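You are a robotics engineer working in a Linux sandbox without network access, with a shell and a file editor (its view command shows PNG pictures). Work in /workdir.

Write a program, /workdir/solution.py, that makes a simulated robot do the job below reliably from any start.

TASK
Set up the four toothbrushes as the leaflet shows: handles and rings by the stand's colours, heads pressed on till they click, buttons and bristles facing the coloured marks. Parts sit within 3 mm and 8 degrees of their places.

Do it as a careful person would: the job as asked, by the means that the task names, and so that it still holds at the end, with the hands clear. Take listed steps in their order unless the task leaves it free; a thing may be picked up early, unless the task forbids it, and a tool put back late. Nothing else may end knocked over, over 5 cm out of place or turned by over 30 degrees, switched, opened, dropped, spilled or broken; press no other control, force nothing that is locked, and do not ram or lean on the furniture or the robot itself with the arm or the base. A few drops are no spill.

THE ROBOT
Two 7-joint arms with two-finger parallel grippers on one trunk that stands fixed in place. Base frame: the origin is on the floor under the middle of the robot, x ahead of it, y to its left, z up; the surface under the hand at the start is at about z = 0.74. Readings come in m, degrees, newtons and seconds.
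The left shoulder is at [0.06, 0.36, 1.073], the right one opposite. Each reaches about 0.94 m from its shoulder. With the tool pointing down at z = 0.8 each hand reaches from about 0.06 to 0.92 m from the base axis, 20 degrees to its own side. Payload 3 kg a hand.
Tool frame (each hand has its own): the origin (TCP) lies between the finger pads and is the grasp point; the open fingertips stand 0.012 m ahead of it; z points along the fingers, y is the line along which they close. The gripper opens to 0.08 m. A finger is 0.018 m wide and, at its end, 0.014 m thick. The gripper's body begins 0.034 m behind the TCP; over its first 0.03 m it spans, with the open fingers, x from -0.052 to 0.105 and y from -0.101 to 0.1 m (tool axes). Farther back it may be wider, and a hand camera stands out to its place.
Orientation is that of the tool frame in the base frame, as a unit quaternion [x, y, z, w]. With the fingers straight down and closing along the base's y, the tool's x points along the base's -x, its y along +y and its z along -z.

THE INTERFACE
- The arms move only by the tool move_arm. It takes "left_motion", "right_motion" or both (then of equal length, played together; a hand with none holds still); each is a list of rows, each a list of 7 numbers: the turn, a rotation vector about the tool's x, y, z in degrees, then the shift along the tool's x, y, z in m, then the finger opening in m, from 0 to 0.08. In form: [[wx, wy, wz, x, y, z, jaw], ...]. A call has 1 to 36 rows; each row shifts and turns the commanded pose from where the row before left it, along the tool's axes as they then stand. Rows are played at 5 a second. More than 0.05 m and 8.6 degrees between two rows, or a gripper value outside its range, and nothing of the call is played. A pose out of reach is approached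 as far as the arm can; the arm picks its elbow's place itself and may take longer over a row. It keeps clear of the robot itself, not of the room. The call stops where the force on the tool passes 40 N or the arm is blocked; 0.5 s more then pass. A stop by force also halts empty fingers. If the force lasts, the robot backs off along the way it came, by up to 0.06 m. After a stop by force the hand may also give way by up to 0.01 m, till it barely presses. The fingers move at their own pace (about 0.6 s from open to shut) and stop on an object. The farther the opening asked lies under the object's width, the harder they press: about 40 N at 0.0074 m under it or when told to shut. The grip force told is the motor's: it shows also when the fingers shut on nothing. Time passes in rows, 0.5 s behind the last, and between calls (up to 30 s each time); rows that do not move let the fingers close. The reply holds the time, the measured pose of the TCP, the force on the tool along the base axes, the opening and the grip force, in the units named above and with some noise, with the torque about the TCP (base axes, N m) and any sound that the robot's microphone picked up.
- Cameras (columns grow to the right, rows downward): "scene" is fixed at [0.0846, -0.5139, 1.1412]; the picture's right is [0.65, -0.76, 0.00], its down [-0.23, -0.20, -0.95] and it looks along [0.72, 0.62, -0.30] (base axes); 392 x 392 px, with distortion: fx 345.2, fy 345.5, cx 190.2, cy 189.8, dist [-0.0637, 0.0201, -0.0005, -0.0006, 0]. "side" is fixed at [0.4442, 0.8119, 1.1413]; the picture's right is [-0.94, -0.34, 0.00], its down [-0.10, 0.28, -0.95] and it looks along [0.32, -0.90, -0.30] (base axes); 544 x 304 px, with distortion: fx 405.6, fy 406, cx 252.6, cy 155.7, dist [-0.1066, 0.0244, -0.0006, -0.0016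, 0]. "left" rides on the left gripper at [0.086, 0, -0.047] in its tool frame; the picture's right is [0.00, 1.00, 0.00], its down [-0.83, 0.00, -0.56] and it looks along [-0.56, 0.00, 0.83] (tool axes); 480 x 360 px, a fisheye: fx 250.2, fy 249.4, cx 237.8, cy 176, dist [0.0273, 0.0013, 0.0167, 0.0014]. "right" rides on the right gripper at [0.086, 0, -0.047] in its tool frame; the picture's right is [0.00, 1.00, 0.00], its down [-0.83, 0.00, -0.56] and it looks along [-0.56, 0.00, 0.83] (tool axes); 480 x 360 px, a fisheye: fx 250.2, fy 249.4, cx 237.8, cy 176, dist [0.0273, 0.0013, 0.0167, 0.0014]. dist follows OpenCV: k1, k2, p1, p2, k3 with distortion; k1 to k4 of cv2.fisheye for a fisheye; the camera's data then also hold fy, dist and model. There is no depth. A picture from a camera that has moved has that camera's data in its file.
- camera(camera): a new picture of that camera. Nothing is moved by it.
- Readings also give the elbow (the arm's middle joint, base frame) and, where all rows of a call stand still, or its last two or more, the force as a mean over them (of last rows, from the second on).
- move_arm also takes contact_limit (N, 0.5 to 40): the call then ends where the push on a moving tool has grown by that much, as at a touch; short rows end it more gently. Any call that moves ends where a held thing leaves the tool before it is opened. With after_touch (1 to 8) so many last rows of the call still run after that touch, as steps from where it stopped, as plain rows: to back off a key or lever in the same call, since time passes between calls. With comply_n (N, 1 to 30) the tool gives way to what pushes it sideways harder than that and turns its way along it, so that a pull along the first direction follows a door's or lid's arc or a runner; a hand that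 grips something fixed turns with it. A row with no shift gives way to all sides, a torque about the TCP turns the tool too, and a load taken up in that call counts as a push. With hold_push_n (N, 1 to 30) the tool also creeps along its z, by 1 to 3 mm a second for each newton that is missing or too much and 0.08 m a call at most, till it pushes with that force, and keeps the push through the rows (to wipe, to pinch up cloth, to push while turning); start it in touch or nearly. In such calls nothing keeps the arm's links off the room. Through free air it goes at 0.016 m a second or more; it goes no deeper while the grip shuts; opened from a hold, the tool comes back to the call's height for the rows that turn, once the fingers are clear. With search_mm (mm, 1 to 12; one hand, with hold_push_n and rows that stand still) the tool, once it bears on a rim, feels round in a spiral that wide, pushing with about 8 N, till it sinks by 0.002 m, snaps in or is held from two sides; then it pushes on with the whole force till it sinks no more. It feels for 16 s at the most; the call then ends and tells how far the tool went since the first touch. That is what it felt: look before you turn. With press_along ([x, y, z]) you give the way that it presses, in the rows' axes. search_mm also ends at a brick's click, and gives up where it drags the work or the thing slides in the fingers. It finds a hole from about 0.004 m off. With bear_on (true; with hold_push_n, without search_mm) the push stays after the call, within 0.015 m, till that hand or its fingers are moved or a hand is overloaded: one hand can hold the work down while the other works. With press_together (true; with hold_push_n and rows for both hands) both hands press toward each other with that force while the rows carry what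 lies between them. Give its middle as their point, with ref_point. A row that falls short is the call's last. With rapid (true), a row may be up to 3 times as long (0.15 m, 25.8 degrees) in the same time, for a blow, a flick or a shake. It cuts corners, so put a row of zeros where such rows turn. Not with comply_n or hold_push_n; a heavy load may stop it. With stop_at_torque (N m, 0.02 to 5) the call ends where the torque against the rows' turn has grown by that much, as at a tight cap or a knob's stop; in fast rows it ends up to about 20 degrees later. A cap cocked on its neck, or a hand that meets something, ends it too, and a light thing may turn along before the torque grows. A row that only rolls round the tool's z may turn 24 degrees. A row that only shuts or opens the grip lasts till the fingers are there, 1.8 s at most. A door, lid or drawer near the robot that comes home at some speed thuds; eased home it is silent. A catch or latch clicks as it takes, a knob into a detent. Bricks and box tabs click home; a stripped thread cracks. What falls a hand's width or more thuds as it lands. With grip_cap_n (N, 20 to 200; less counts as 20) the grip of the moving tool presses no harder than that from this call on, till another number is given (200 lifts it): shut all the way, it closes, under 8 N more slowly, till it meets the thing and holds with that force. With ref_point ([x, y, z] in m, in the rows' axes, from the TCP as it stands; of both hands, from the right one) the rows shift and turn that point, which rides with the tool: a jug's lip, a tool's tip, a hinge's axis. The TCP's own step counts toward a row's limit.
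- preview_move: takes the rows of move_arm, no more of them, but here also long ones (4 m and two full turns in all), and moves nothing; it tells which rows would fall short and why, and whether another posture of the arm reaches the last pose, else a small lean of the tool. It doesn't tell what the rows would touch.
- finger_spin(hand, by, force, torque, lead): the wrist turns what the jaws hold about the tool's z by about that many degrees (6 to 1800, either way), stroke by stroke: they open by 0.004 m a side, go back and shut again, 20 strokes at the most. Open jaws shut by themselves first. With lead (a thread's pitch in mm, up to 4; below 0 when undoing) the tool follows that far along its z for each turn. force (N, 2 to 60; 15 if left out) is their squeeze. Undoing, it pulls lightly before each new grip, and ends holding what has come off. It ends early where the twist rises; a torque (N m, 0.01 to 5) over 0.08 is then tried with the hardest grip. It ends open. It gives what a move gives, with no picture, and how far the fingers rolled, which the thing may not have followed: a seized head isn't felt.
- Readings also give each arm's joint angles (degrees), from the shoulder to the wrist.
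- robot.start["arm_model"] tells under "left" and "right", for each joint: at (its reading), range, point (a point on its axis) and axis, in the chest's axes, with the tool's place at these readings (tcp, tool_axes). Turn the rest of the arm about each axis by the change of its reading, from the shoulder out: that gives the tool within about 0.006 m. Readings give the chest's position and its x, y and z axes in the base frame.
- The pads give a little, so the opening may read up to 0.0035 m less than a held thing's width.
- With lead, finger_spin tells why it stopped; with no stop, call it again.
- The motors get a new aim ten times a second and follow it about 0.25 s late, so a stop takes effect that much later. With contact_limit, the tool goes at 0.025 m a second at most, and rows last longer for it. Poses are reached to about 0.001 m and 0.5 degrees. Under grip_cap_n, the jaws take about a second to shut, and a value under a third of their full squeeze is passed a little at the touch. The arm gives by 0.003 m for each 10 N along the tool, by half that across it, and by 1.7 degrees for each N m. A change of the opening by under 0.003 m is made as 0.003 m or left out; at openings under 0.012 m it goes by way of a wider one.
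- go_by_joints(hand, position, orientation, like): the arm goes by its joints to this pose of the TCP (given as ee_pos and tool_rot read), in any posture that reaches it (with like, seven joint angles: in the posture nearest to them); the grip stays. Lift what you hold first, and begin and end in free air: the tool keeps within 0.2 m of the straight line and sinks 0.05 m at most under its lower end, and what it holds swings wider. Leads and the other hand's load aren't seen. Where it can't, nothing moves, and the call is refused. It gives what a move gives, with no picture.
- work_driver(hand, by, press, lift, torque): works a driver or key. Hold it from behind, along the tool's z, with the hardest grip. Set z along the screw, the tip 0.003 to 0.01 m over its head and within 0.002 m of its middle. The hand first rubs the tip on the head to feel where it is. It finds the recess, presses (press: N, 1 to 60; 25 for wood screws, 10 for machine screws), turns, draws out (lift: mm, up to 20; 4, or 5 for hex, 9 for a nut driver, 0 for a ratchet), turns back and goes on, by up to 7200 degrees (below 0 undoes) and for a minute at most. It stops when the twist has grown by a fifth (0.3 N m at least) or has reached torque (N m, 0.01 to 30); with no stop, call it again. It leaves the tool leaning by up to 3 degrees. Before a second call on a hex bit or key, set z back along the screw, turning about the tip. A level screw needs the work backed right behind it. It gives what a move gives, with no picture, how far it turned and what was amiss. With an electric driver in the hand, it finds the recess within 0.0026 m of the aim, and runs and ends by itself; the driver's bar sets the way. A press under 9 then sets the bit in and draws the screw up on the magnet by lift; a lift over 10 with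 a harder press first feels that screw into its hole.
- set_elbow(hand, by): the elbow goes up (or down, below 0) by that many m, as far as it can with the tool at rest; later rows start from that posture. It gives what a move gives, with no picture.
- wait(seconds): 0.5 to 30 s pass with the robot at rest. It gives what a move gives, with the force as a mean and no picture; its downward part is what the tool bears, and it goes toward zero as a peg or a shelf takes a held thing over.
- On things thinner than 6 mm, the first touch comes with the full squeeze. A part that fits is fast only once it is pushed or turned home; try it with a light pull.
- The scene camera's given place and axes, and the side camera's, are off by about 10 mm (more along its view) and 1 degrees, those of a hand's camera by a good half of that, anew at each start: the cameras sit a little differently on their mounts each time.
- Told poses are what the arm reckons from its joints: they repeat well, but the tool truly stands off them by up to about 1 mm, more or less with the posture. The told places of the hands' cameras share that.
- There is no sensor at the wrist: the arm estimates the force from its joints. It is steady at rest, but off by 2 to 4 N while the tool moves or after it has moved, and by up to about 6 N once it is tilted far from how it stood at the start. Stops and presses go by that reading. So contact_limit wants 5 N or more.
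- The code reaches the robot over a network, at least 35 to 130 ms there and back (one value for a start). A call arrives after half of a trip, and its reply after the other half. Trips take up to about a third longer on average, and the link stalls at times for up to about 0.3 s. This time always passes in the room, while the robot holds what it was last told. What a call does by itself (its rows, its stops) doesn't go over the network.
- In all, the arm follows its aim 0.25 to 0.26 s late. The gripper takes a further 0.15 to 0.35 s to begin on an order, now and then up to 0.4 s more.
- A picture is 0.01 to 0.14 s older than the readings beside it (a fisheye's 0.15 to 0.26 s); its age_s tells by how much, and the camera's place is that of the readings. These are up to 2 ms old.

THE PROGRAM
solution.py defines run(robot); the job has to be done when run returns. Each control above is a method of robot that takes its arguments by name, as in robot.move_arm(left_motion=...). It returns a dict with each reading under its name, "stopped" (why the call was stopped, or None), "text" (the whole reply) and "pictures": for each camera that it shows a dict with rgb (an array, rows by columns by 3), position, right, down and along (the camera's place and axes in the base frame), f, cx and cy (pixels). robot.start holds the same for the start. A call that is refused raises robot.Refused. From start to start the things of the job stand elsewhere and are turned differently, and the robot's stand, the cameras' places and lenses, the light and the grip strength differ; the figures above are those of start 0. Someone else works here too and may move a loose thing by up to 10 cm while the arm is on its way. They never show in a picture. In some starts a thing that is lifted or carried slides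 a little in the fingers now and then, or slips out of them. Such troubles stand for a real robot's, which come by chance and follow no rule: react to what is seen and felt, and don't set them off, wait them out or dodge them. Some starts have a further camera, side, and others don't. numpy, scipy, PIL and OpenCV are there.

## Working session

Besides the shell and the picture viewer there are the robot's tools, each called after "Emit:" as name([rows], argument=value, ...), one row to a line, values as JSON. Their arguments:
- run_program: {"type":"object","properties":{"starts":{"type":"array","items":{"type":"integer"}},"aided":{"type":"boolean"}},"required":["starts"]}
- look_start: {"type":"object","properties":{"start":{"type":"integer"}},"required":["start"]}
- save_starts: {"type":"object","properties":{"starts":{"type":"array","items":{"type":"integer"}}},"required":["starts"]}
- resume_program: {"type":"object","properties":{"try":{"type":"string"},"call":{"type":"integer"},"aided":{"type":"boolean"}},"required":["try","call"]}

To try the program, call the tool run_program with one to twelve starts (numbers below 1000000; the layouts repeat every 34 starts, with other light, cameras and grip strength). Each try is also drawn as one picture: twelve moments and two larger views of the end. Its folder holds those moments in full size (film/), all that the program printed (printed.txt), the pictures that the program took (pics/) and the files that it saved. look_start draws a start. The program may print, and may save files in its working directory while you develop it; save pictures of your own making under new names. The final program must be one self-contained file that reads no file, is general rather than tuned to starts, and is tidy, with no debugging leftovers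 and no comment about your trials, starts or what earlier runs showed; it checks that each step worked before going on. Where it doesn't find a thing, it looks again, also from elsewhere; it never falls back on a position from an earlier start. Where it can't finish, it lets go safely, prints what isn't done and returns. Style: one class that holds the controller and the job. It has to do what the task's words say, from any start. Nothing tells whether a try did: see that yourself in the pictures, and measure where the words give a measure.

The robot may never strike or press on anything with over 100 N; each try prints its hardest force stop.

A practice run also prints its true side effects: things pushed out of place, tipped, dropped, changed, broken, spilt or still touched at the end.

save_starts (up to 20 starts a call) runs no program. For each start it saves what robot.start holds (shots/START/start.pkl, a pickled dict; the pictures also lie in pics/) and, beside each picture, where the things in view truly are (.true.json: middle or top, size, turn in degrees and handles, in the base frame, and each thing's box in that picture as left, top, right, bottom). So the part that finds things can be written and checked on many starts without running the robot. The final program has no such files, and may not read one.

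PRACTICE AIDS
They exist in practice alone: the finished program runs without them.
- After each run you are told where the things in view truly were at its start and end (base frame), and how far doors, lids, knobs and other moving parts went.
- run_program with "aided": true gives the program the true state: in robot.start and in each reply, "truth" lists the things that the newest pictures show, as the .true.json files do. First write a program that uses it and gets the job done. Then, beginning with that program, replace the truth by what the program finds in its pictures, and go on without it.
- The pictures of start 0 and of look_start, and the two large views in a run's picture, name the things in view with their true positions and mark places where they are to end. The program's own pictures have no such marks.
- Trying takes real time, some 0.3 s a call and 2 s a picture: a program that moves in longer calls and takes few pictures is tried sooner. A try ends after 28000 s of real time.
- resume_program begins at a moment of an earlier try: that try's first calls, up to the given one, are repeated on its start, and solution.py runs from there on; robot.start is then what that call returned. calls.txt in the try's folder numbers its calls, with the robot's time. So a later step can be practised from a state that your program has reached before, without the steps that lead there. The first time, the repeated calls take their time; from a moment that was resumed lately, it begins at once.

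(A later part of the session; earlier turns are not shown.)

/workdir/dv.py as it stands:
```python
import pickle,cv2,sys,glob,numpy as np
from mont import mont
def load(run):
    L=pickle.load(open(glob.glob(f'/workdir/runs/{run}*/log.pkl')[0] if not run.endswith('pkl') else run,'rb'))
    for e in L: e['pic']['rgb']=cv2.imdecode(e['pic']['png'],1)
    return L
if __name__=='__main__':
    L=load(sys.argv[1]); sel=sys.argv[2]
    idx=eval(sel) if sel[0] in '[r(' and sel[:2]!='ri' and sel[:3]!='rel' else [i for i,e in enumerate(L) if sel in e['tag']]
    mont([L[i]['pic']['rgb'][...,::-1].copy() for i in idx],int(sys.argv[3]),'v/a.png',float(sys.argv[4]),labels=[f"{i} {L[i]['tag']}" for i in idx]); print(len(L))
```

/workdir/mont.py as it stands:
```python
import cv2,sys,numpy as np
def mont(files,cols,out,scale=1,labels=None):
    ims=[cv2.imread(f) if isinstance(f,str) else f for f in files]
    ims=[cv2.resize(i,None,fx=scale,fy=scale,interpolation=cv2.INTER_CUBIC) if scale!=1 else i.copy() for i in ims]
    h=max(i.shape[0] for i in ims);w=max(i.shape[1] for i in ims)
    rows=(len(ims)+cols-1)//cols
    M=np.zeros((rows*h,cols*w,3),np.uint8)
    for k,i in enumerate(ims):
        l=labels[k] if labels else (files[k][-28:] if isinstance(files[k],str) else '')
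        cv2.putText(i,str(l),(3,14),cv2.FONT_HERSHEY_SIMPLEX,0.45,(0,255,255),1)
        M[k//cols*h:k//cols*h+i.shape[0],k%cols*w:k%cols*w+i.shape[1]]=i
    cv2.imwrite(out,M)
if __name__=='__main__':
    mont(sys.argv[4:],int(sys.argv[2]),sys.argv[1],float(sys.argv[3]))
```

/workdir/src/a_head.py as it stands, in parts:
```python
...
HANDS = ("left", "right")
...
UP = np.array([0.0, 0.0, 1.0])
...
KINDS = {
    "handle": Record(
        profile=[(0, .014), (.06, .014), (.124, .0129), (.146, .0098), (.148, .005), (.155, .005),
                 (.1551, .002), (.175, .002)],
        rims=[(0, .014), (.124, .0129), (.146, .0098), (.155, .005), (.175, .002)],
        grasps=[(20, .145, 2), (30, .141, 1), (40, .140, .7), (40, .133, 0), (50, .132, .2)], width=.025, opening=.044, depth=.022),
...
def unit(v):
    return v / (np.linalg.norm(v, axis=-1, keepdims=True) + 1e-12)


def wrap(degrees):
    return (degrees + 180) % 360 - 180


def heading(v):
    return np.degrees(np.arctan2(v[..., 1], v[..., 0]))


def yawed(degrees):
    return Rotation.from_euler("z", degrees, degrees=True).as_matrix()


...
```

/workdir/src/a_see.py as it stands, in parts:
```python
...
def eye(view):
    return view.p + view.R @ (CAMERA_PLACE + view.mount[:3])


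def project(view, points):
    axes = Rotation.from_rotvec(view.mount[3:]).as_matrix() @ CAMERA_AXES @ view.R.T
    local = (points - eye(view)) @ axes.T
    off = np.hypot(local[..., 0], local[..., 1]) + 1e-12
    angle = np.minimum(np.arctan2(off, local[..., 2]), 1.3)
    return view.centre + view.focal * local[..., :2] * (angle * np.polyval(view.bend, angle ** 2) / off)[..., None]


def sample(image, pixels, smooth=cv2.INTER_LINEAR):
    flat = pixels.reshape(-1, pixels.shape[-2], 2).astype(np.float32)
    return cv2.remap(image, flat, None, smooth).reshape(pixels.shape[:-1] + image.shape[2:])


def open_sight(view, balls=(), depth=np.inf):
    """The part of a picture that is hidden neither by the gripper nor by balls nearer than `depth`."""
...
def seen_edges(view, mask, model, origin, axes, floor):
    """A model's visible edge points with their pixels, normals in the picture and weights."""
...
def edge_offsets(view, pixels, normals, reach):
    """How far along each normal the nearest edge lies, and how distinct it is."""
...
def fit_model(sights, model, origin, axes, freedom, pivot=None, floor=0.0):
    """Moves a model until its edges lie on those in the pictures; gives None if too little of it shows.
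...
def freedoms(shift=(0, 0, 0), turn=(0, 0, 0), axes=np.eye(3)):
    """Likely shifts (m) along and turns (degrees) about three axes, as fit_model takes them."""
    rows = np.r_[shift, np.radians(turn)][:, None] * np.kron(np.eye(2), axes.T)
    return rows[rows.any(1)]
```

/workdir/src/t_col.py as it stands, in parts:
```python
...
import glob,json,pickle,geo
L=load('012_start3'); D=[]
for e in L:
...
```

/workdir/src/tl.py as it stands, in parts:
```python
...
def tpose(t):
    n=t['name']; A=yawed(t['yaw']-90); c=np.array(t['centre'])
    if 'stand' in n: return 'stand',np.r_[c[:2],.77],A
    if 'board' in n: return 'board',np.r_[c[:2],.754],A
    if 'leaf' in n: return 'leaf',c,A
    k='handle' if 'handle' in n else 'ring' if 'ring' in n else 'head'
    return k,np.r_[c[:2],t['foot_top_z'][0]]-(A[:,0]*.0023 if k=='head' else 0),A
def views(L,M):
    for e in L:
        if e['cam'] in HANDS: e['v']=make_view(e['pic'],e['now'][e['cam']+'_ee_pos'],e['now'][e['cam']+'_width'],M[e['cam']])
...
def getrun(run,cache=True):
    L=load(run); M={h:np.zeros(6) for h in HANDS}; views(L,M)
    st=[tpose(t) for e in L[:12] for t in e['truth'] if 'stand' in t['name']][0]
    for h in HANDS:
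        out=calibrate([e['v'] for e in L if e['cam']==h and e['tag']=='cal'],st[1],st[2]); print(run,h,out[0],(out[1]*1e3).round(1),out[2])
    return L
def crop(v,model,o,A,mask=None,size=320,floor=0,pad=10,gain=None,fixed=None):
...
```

View /workdir/v/a.png

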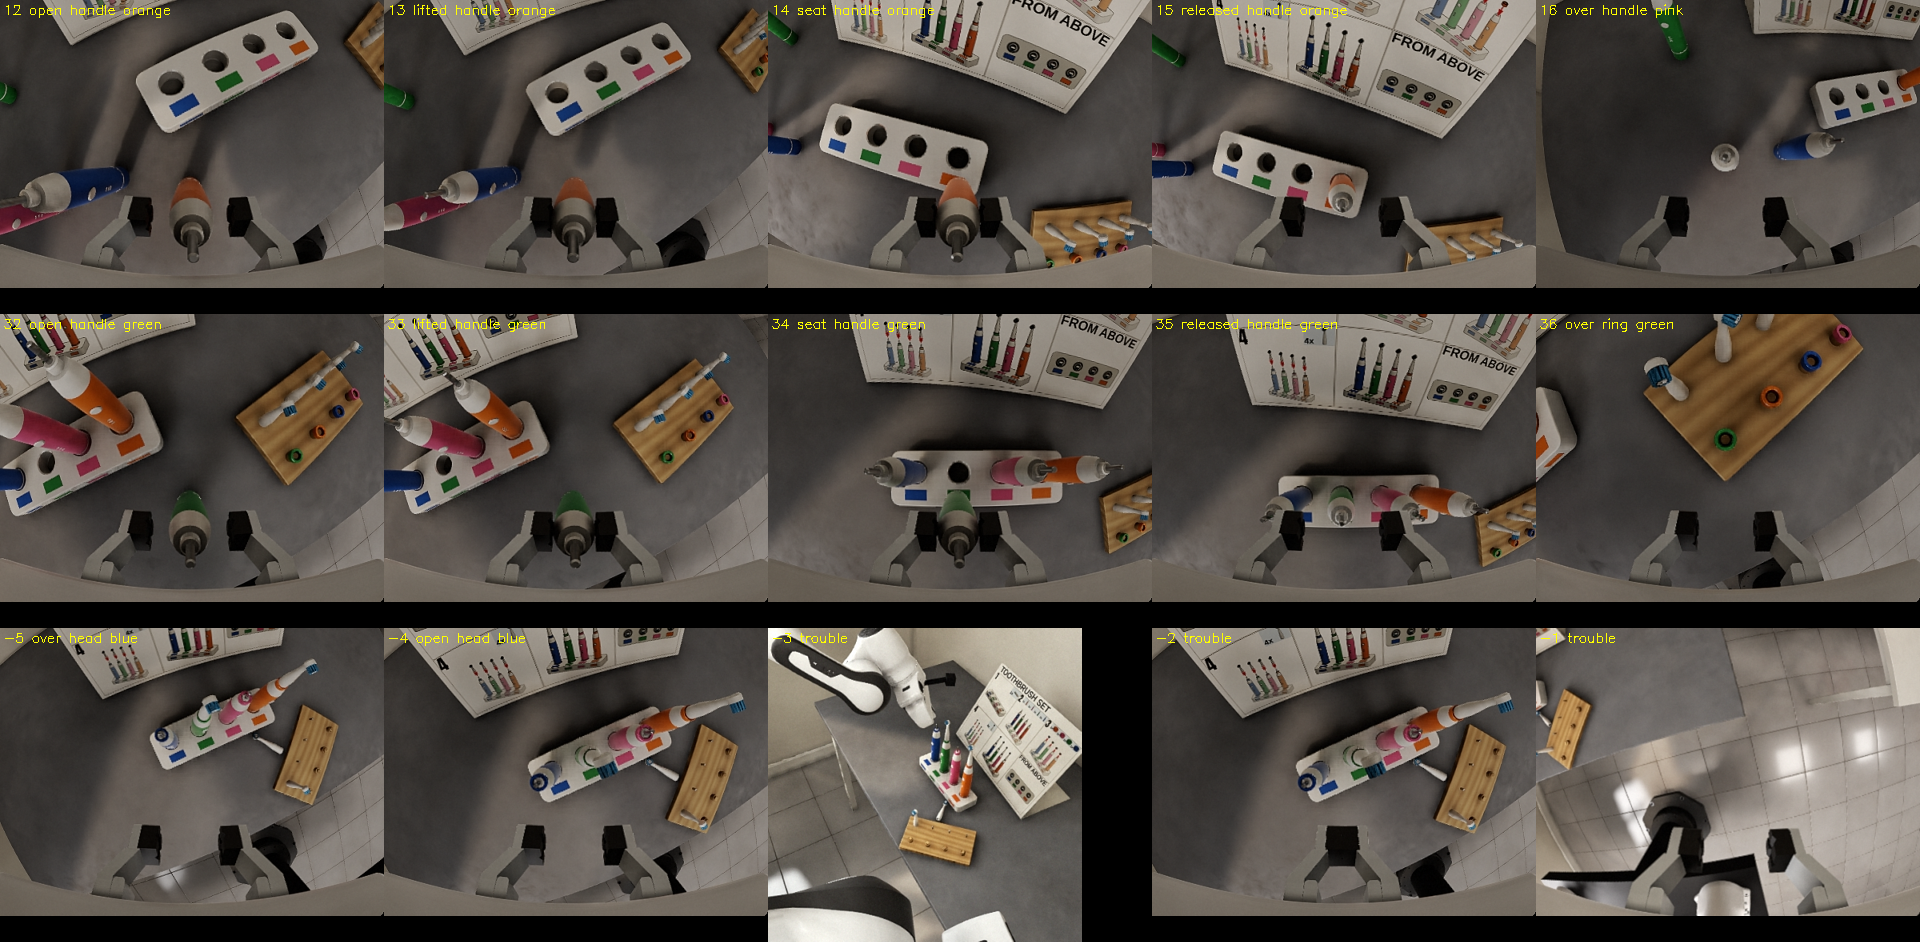

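```bash
cd /workdir; cat > src/tl2.py <<'E'
from tl import *
import os
def cached(run):
    L=load(run); fn=f'/workdir/v/{run}.mount.pkl'
    if not os.path.exists(fn):
        L=getrun(run); pickle.dump({h:next(e['v'].mount for e in L if e['cam']==h) for h in HANDS},open(fn,'wb')); return L
    views(L,pickle.load(open(fn,'rb'))); return L
def named(e,name,near=None):
    c=[tpose(t) for t in e['truth'] if name in t['name']]
    return min(c,key=lambda x:np.linalg.norm((x[1]-(e['v'].p if near is None else near))[:2]))
E
cat > src/t_a.py <<'E'
from tl2 import *
L=cached('012_start6'); ims=[];lab=[]
for i,name,fx in ((12,'blue tooth',None),(12,'blue tooth',([0,0,.14],45)),(32,'orange tooth',None),(32,'orange tooth',([0,0,.14],45)),(32,'pink tooth',([0,0,.12],45)),(12,'orange tooth',None)):
    e=L[i]; v=e['v']; c=named(e,name); kind=c[0]
    f=fit_model([(v,open_sight(v))],partial(part_edges,kind),c[1],c[2],freedoms((.002,.002,0),(0,0,3*(kind!='ring'))))
    print(i,e['tag'],(f.origin-c[1])*1e3,wrap(heading(f.axes[:,0])-heading(c[2][:,0])).round(1),f.support.round(2),f.extent.round())
    ims.append(crop(v,partial(part_edges,kind),f.origin,f.axes,size=600,fixed=fx)); lab.append(f'{i} {e["tag"]}')
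mont(ims,3,'v/a.png',1,lab)
E
python src/t_a.py
```

```text
012_start6 left 4 [  7.6  -0.9 -12.5   6.3  -8.9   4.9  -0.6  -0.1  -0.7  -0.4] (np.float64(17.8), np.float64(0.95))
012_start6 right 3 [-0.1 -5.1 -4.8 -0.2  2.2 14.4 -0.2  0.3  0.3  0.6] (np.float64(10.0), np.float64(0.96))
12 open handle orange [1.0816 2.9368 0.    ] -0.4 0.64 188.0
12 open handle orange [1.0816 2.9368 0.    ] -0.4 0.64 188.0
32 open handle green [3.1557 1.3533 0.    ] 0.4 0.53 205.0
32 open handle green [3.1557 1.3533 0.    ] 0.4 0.53 205.0
32 open handle green [3.0515 3.0287 0.    ] -0.0 0.68 127.0
12 open handle orange [-0.1704 -0.1267  0.    ] 0.0 0.66 165.0
```

View /workdir/v/a.png

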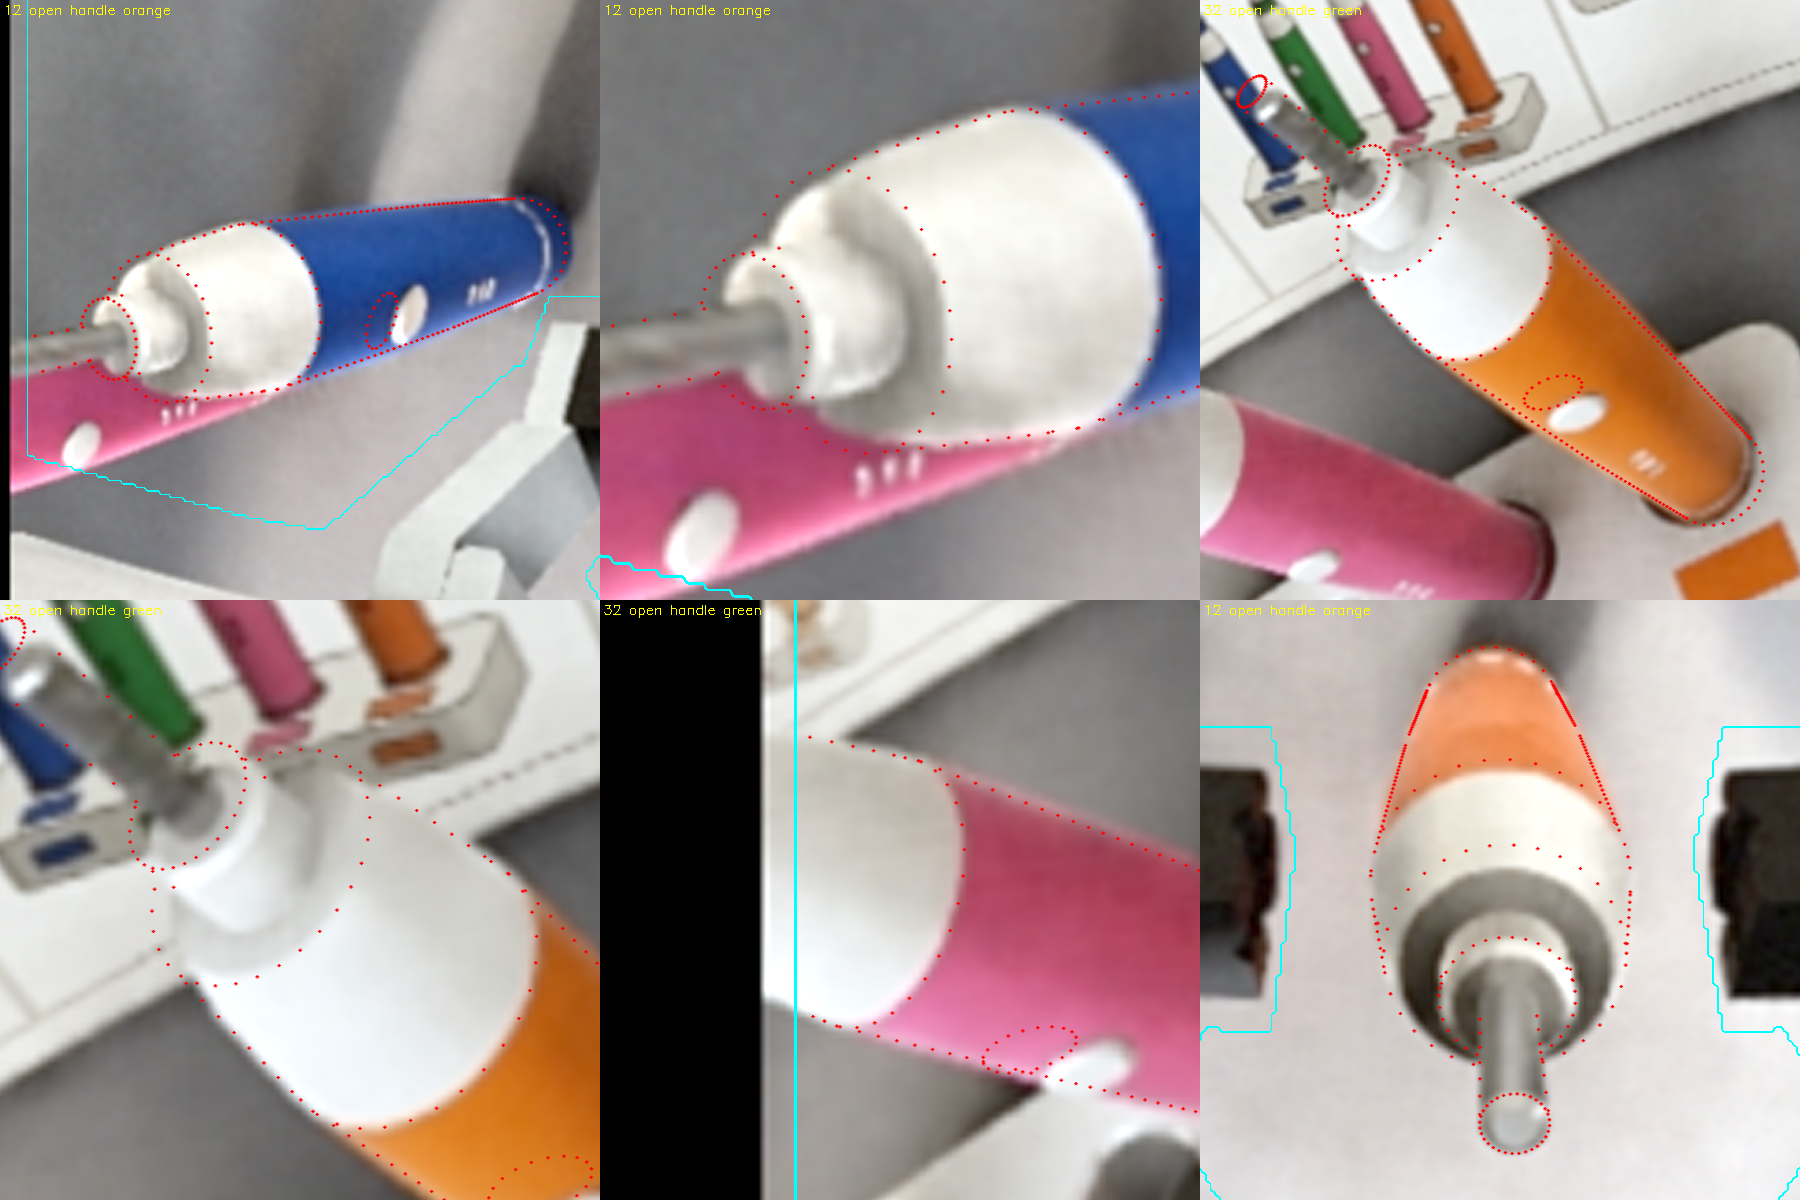

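```bash
cd /workdir; cat > src/t_p.py <<'E'
from tl2 import *
Ls=[e for r in ('012_start6','012_start3','012_start0','011_start0') for e in cached(r) if e['cam'] in HANDS and 'trou' not in e['tag']]
def prof(kind,H,Rr,dmax,sel=lambda c:True,step=.0002):
    h=np.arange(*H,step); r=np.arange(*Rr,step); acc=np.zeros((2,len(h),len(r))); cnt=acc.copy()+1e-9; col=np.zeros((len(h),len(r),3)); cc=np.zeros((len(h),len(r),1))+1e-9; n=0
    for e in Ls:
        v=e['v']; m=None
        for t in e['truth']:
            k,o,A=tpose(t)
            if k!=kind or t['tilt']>0 or not sel(o): continue
            if e['held'] and e['held']['kind']==kind and np.linalg.norm((o-v.p)[:2])<.02: continue
            mid=o+UP*np.mean(H); d=eye(v)-mid
            if np.linalg.norm(d)>dmax or np.hypot(*d[:2])<.35*d[2]: continue
            m=open_sight(v) if m is None else m
            f=unit(d*[1,1,0]); s=np.cross(UP,f); n+=1
            def add(i,P,N):
                u=project(v,P); nn=unit(project(v,P+N*1e-4)-u)[...,::-1]*[1,-1]
                g=np.linalg.norm(sample(v.image,u+nn*.5)-sample(v.image,u-nn*.5),axis=-1)/sample(v.faint,u); w=sample(m,u)
                acc[i]+=np.sqrt(g)*w; cnt[i]+=w
            for a in np.radians(np.arange(-80,81,20)):
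                add(0,o+h[:,None,None]*UP+r[None,:,None]*(f*np.cos(a)+s*np.sin(a)),-f*np.sin(a)+s*np.cos(a))
            for sg in (-1,1):
                a=np.arccos(r/np.hypot(*d[:2]))[None,:,None]*sg
                add(1,o+h[:,None,None]*UP+r[None,:,None]*(f*np.cos(a)+s*np.sin(a)),UP)
    out=[]
    for a in acc/cnt:
        im=cv2.applyColorMap(np.clip((a-a.min())/(a.max()-a.min())*255,0,255).astype(np.uint8),cv2.COLORMAP_INFERNO)
        K=int(900/len(h)) or 1; im=cv2.resize(im,None,fx=3,fy=K,interpolation=cv2.INTER_LINEAR)[::-1].copy()
        for x in np.arange(0,Rr[1],.002): X=int(((x-Rr[0])/step+.5)*3); cv2.line(im,(X,0),(X,2000),(90,90,90),1); cv2.putText(im,'%d'%round(x*1e3),(X,12),0,.35,(255,255,255))
        for y in np.arange(0,H[1],.005): Y=im.shape[0]-int(((y-H[0])/step+.5)*K); cv2.line(im,(0,Y),(400,Y),(90,90,90),1); cv2.putText(im,'%d'%round(y*1e3),(0,Y),0,.35,(255,255,255))
        out.append(im)
    print(kind,n); return out
ims=prof('handle',(.12,.18),(.0,.016),.22)+prof('handle',(-.002,.125),(.0,.016),.3,lambda o:o[2]<.742)+prof('ring',(-.003,.012),(0,.012),.2,lambda o:o[2]<.77)+prof('head',(-.002,.076),(0,.012),.22,lambda o:o[2]<.77)
mont(ims,8,'v/a.png',1,['']*8)
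E
time python src/t_p.py
```

```text
012_start3 left 4 [-2.4  7.2  2.4 11.7 11.4  0.2 -1.6 -0.9  0.3 -1.4] (np.float64(38.5), np.float64(0.98))
012_start3 right 4 [-4.1 -1.1  1.5  2.6 -3.4  5.2 -1.8 -0.3 -1.1 -1.3] (np.float64(34.5), np.float64(0.98))
012_start0 left 4 [-3.  -1.9  7.6  3.3 -1.8 -3.1 -0.1 -0.7 -0.2  0. ] (np.float64(16.4), np.float64(0.94))
012_start0 right 4 [ 6.  -4.9 -9.8  4.5  1.4  0.1 -0.8 -0.   0.2 -0.6] (np.float64(20.2), np.float64(0.98))
011_start0 left 4 [-3.  -1.8  7.5  2.4 -1.1 -3.4 -0.  -0.6 -0.1 -0.1] (np.float64(18.9), np.float64(0.94))
011_start0 right 4 [ 6.  -4.8 -9.7  4.8  1.9 -0.4 -0.9 -0.1 -0.  -0.8] (np.float64(18.0), np.float64(0.98))
handle 233
handle 51
ring 39
head 120/workdir/src/t_p.py:17: RuntimeWarning: divide by zero encountered in divide
  g=np.linalg.norm(sample(v.image,u+nn*.5)-sample(v.image,u-nn*.5),axis=-1)/sample(v.faint,u); w=sample(m,u)
/workdir/src/t_p.py:17: RuntimeWarning: invalid value encountered in divide
  g=np.linalg.norm(sample(v.image,u+nn*.5)-sample(v.image,u-nn*.5),axis=-1)/sample(v.faint,u); w=sample(m,u)
/workdir/src/t_p.py:18: RuntimeWarning: invalid value encountered in multiply
  acc[i]+=np.sqrt(g)*w; cnt[i]+=w
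/workdir/src/t_p.py:26: RuntimeWarning: invalid value encountered in cast
  im=cv2.applyColorMap(np.clip((a-a.min())/(a.max()-a.min())*255,0,255).astype(np.uint8),cv2.COLORMAP_INFERNO)

real	0m31.949s
user	0m31.012s
sys	0m1.914s
```

View /workdir/v/a.png

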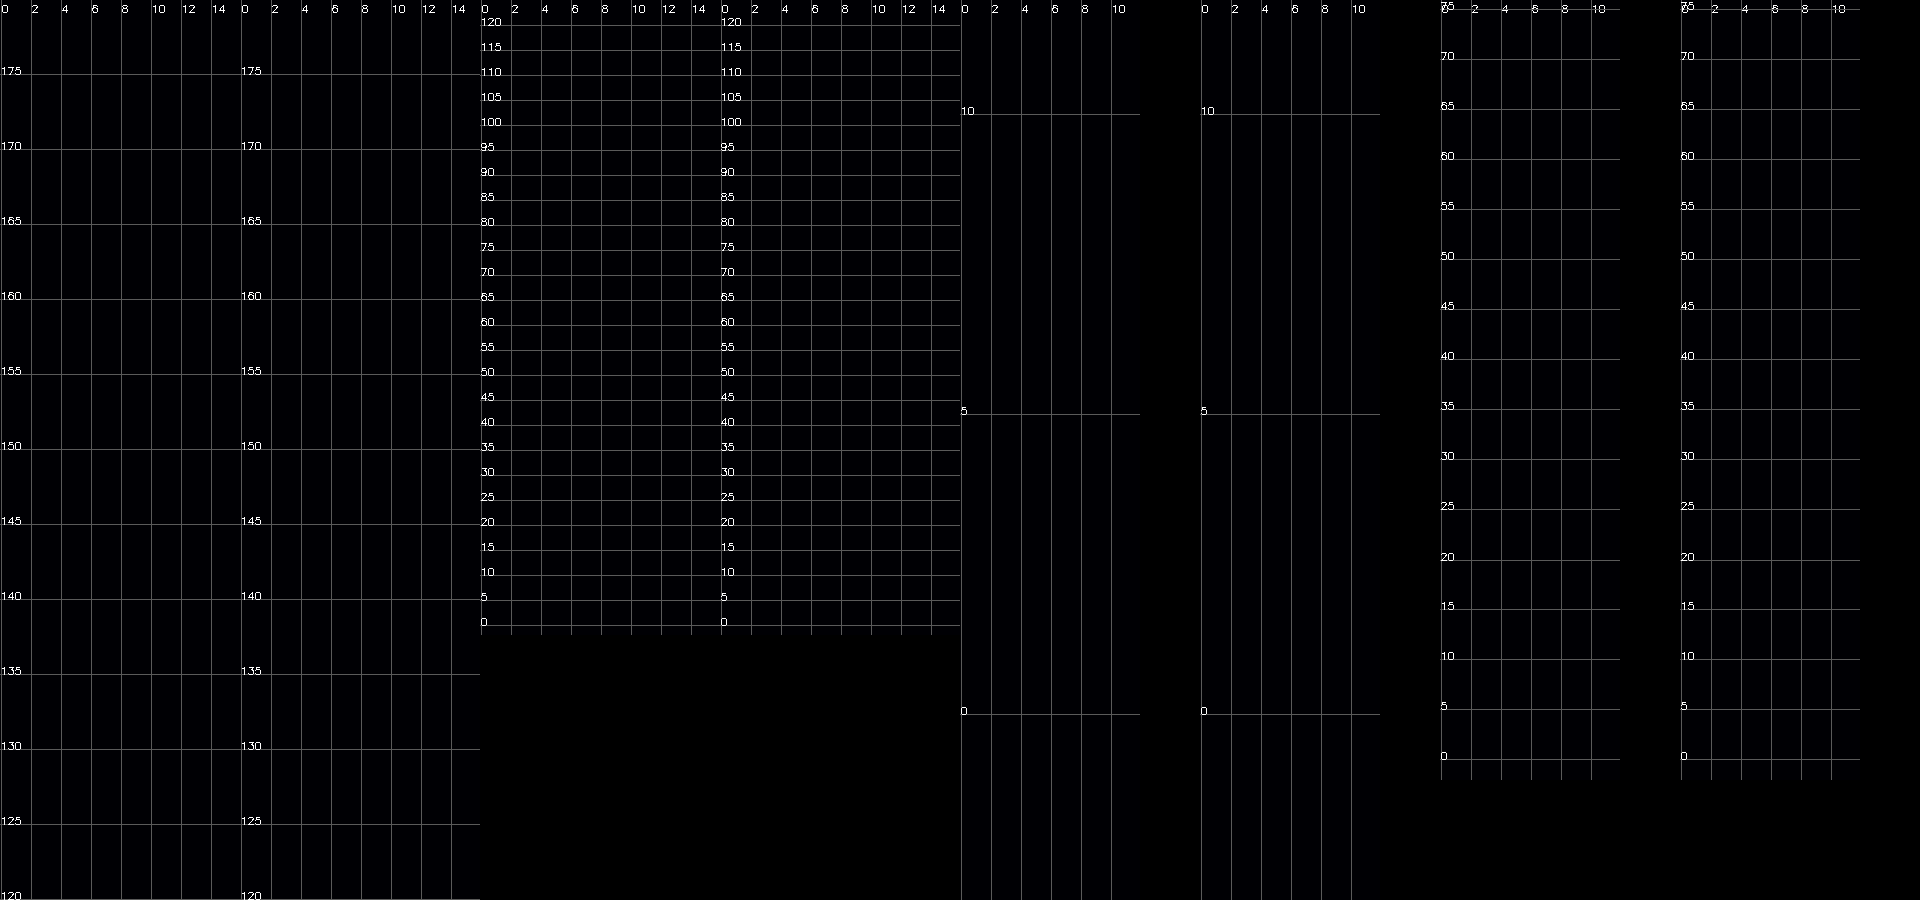

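```bash
cd /workdir; cat > src/t_p.py <<'E'
from tl2 import *
import tl
from scipy.spatial import cKDTree
Ls=[e for r in ('012_start6','012_start3','012_start0') for e in cached(r) if e['cam'] in HANDS and 'trou' not in e['tag']]
def gather(kind,dmax,hmid,sel=lambda o:True):
    out=[]
    for e in Ls:
        v=e['v']; m=None
        for t in e['truth']:
            k,o,A=tpose(t)
            if k!=kind or t['tilt']>0 or not sel(o,e): continue
            if np.linalg.norm(eye(v)-o-UP*hmid)>dmax: continue
            m=open_sight(v) if m is None else m
            if sample(m,project(v,o+UP*hmid)[None])[0]<1: continue
            out.append(Record(v=v,m=m,o=o,A=A,o0=o,A0=A,floor=.77 if kind=='handle' and abs(o[2]-.748)<.0015 else 0,e=e))
    return out
def bundle(kind,obs,setp,x,names,its=(4,3,2,2,1.5,1.5,1.5),prior=.002):
    x=np.array(x,float); x0=x.copy(); model=partial(part_edges,kind)
    for reach in its:
        H=np.eye(len(x))/prior**2; g=(x0-x)/prior**2; keep=[]; sup=[]
        for ob in obs:
            setp(x); P,u,n,w=seen_edges(ob.v,ob.m,model,ob.o,ob.A,ob.floor)
            if len(P)<15: continue
            off,cl=edge_offsets(ob.v,u,n,reach); J=[]
            for i in range(len(x)):
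                y=x.copy(); y[i]+=2e-5; setp(y); P2,u2,_,_=seen_edges(ob.v,ob.m,model,ob.o,ob.A,ob.floor)
                d,j=cKDTree(P2).query(P); J.append(np.where(d<6e-5,((u2[j]-u)*n).sum(1)/2e-5,0))
            K=[((project(ob.v,P+m*1e-5)-u)*n).sum(1)/1e-5 for m in (*np.eye(3),np.cross(UP,P-ob.o))]
            J=np.array(J).T; K=np.array(K).T; W=w*cl/(1+(off/(reach/2.5))**2); sup.append((w*cl)@(abs(off)<1)/w.sum())
            if sup[-1]<.3 and reach<3: continue
            pw=1/np.array([.001,.001,.0007,.02])**2*4; cur=np.r_[ob.o-ob.o0,np.radians(wrap(heading(ob.A[:,0])-heading(ob.A0[:,0])))]
            C=np.linalg.inv(K.T*W@K+np.diag(pw)); B=J.T*W@K; gk=K.T@(W*off)-pw*cur
            H+=J.T*W@J-B@C@B.T; g+=J.T@(W*off)-B@C@gk; keep.append((ob,C,B,gk))
        dx=np.linalg.solve(H,g); x+=dx
        for ob,C,B,gk in keep:
            d=C@(gk-B.T@dx); ob.o=ob.o+d[:3]; ob.A=yawed(np.degrees(d[3]))@ob.A
        print(len(keep),np.median(sup).round(2),' '.join(f'{a}={b*1e3:.2f}' for a,b in zip(names.split(),x)),flush=True)
    setp(x); print('pose off',(np.mean([o.o-o.o0 for o in obs],0)*1e3).round(2),(np.std([o.o-o.o0 for o in obs],0)*1e3).round(2)); return x
def show(kind,obs,n=8,fx=None,size=450):
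    obs=sorted(obs,key=lambda o:np.linalg.norm(eye(o.v)-o.o))[:len(obs)*2//3]; obs=obs[::max(1,len(obs)//n)][:n]
    mont([crop(o.v,partial(part_edges,kind),o.o,o.A,size=size,floor=o.floor,fixed=fx,pad=5) for o in obs],4,'v/a.png',1,[o.e['tag'] for o in obs])
if __name__=='__main__':
  if sys.argv[1]=='handle':
    def setp(x):
        r0,r6,h1,r1,h2,r2,h3,r3,r4,h4,bh,bx,br=x; S=KINDS['handle']
        S.profile=[(0,r0),(.06,r6),(h1,r1),(h2,r2),(h2+1e-4,r3),(h3,r3),(h3+1e-4,r4),(h4,r4)]; S.rims=[(0,r0),(h1,r1),(h2,r2),(h2+1e-4,r3),(h3,r3),(h4,r4)]
        tl.BUTTON_HEIGHT,tl.BUTTON_X,tl.BUTTON_RADIUS=bh,bx,br
    obs=gather('handle',.2,.12,lambda o,e:'handle' in e['tag']); print(len(obs))
    bundle('handle',obs,setp,[.014,.014,.126,.013,.148,.009,.156,.0047,.002,.175,.098,.0145,.0048],'r0 r6 h1 r1 h2 r2 h3 r3 r4 h4 bh bx br'); show('handle',obs)
E
time python src/t_p.py handle
```

```text
85
85 0.46 r0=13.74 r6=14.20 h1=127.98 r1=12.83 h2=148.24 r2=8.79 h3=156.14 r3=4.77 r4=1.93 h4=174.83 bh=99.83 bx=14.40 br=4.58
85 0.64 r0=13.66 r6=14.23 h1=128.57 r1=12.80 h2=148.44 r2=8.64 h3=156.14 r3=4.86 r4=1.92 h4=174.78 bh=100.79 bx=14.37 br=4.90
85 0.73 r0=13.65 r6=14.24 h1=128.68 r1=12.80 h2=148.54 r2=8.56 h3=155.90 r3=4.97 r4=1.93 h4=174.75 bh=101.19 bx=14.36 br=5.13
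85 0.76 r0=13.65 r6=14.25 h1=128.72 r1=12.80 h2=148.57 r2=8.53 h3=155.69 r3=5.05 r4=1.95 h4=174.71 bh=101.38 bx=14.35 br=5.24
85 0.78 r0=13.66 r6=14.25 h1=128.71 r1=12.79 h2=148.57 r2=8.51 h3=155.63 r3=5.08 r4=1.96 h4=174.70 bh=101.46 bx=14.36 br=5.31
85 0.78 r0=13.66 r6=14.26 h1=128.69 r1=12.79 h2=148.57 r2=8.51 h3=155.61 r3=5.09 r4=1.97 h4=174.69 bh=101.48 bx=14.36 br=5.34
85 0.78 r0=13.66 r6=14.26 h1=128.69 r1=12.79 h2=148.57 r2=8.51 h3=155.61 r3=5.10 r4=1.98 h4=174.69 bh=101.49 bx=14.36 br=5.35
pose off [ 0.06 -0.14  0.01] [0.34 0.5  0.15]
real	0m17.522s
user	0m16.229s
sys	0m1.495s
```

View /workdir/v/a.png

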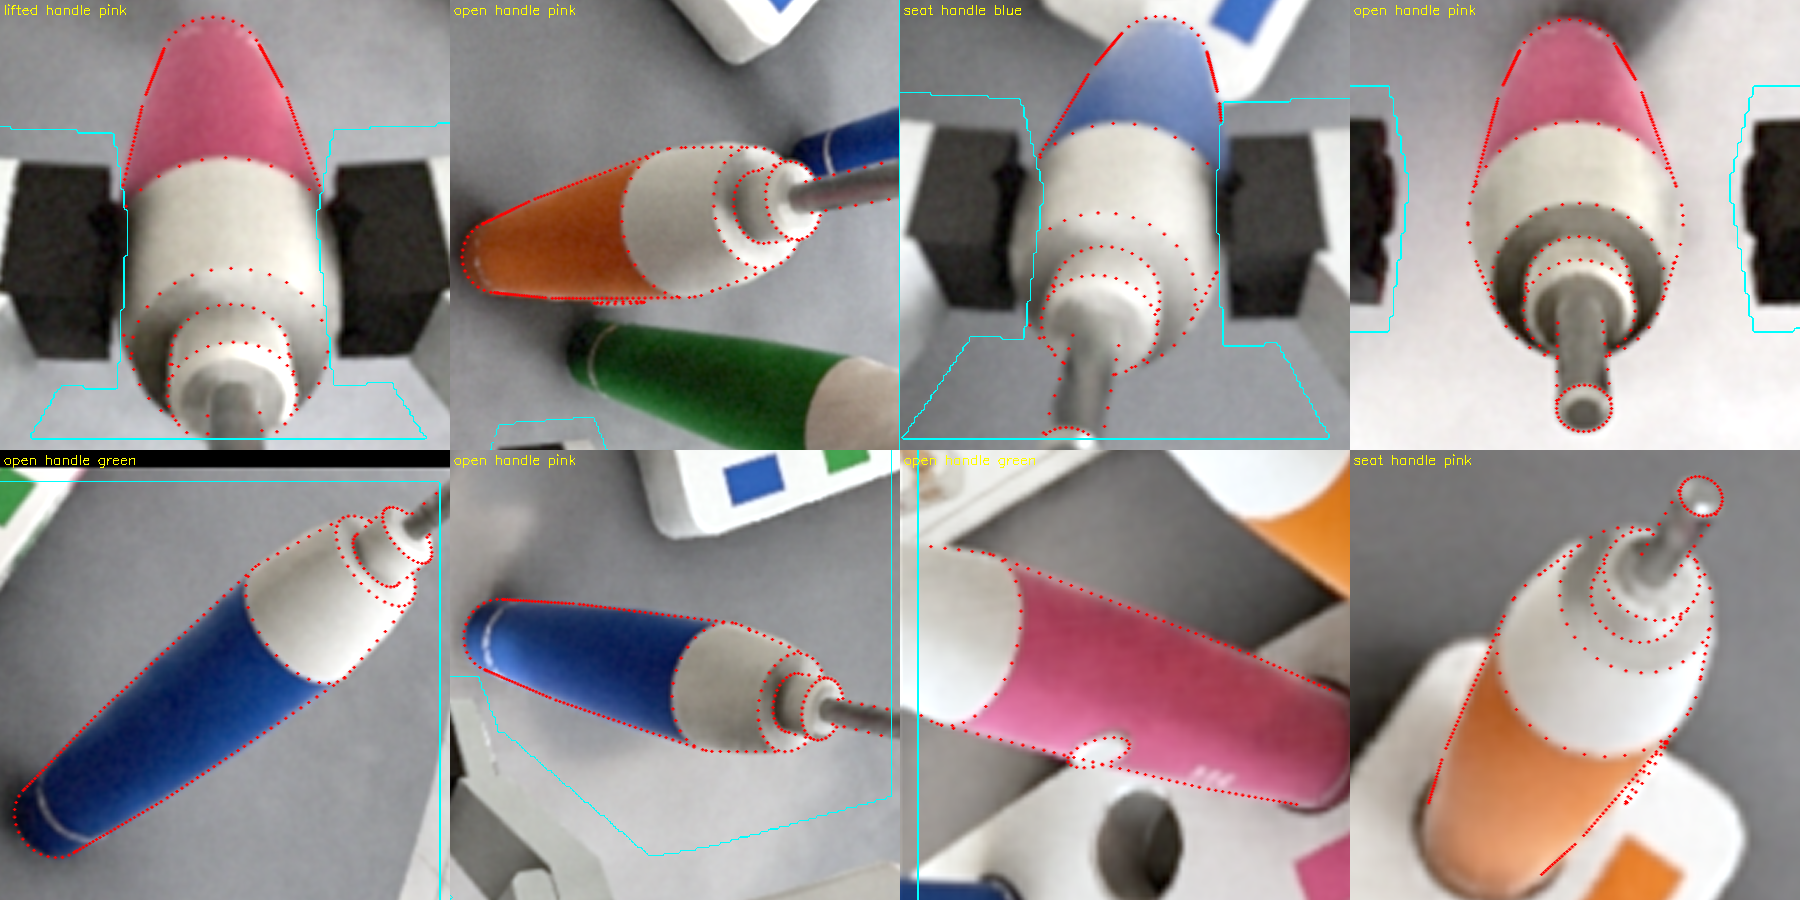

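```bash
cd /workdir; python - <<'E'
s=open('src/t_p.py').read()
s=s[:s.index("if __name__")]+'''if __name__=='__main__':
  if sys.argv[1]=='handle':
    def setp(x):
        r0,r6,h1,r1,rm,h2,r2,h3,r3,rt,r4,h4,bh,bx,br=x; S=KINDS['handle']
        S.profile=[(0,r0),(.06,r6),(h1,r1),(.139,rm),(h2,r2),(h2+1e-4,r3),(h3-.001,r3),(h3,rt),(h3+1e-4,r4),(h4,r4)]; S.rims=[(0,r0),(h1,r1),(h2,r2),(h2+1e-4,r3),(h3,rt),(h4,r4)]
        tl.BUTTON_HEIGHT,tl.BUTTON_X,tl.BUTTON_RADIUS=bh,bx,br
    obs=gather('handle',.2,.12,lambda o,e:'handle' in e['tag']); print(len(obs))
    bundle('handle',obs,setp,[.0137,.0142,.1286,.0128,.011,.1485,.0085,.156,.0051,.004,.002,.175,.1015,.0144,.0054],'r0 r6 h1 r1 rm h2 r2 h3 r3 rt r4 h4 bh bx br',(2,2,1.5,1.5,1.5)); show('handle',obs,fx=([0,0,.148],45))
  if sys.argv[1]=='ring':
    def setp(x):
        r0,r1,r2,ri=x; S=KINDS['ring']
        S.profile=[(0,r0),(.001,r1),(.007,r1),(.008,r2)]; S.rims=[(0,r0),(.008,r2),(.008,ri)]
    obs=gather('ring',.2,.004,lambda o,e:'ring' in e['tag'] and o[2]<.8); print(len(obs))
    bundle('ring',obs,setp,[.008,.0085,.008,.0055],'r0 r1 r2 ri',(2,2,1.5,1.5,1.5)); show('ring',obs)
  if sys.argv[1]=='head':
    def setp(x):
        r0,r1,r2,r3,r4,dh,a,ra,b,rb,c,rc=x; S=KINDS['head']
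        S.profile=[(0,r0),(.012,r1),(.025,r2),(.04,r3),(.05,r4),(.062,r4)]; S.rims=[(0,r0)]
        tl.DISC_HEIGHT=dh; tl.DISC_PROFILE=[(a,ra),(a+.002,rb),(b,rb),(b+1e-4,rc),(c,rc)]; tl.DISC_RIMS=[(a,ra),(b,rb),(c,rc)]
    obs=gather('head',.19,.06,lambda o,e:('head' in e['tag'] or 'ring' in e['tag']) and abs(o[2]-.754)<.001); print(len(obs))
    bundle('head',obs,setp,[.007,.007,.0064,.0045,.0035,.066,-.0035,.005,.003,.0066,.0105,.0058],'r0 r1 r2 r3 r4 dh a ra b rb c rc',(3,2,2,1.5,1.5,1.5)); show('head',obs)
'''
open('src/t_p.py','w').write(s)
E
for k in handle ring head; do python src/t_p.py $k | tail -2; cp v/a.png v/$k.png; done; python mont.py v/a.png 1 0.62 v/handle.png v/ring.png v/head.png
```

```text
83 0.79 r0=13.67 r6=14.26 h1=128.44 r1=12.73 rm=11.24 h2=148.55 r2=8.50 h3=156.58 r3=5.09 rt=4.06 r4=1.97 h4=174.70 bh=101.46 bx=14.35 br=5.35
pose off [ 0.06 -0.12  0.01] [0.32 0.43 0.13]
53 0.83 r0=8.16 r1=8.39 r2=8.46 ri=5.62
pose off [-0.03 -0.01 -0.03] [0.36 0.34 0.09]
86 0.78 r0=7.01 r1=7.02 r2=6.19 r3=4.15 r4=3.29 dh=66.02 a=-3.33 ra=5.05 b=2.89 rb=6.58 c=10.29 rc=5.83
pose off [-0.52 -0.2   0.01] [0.4  0.38 0.26]
```

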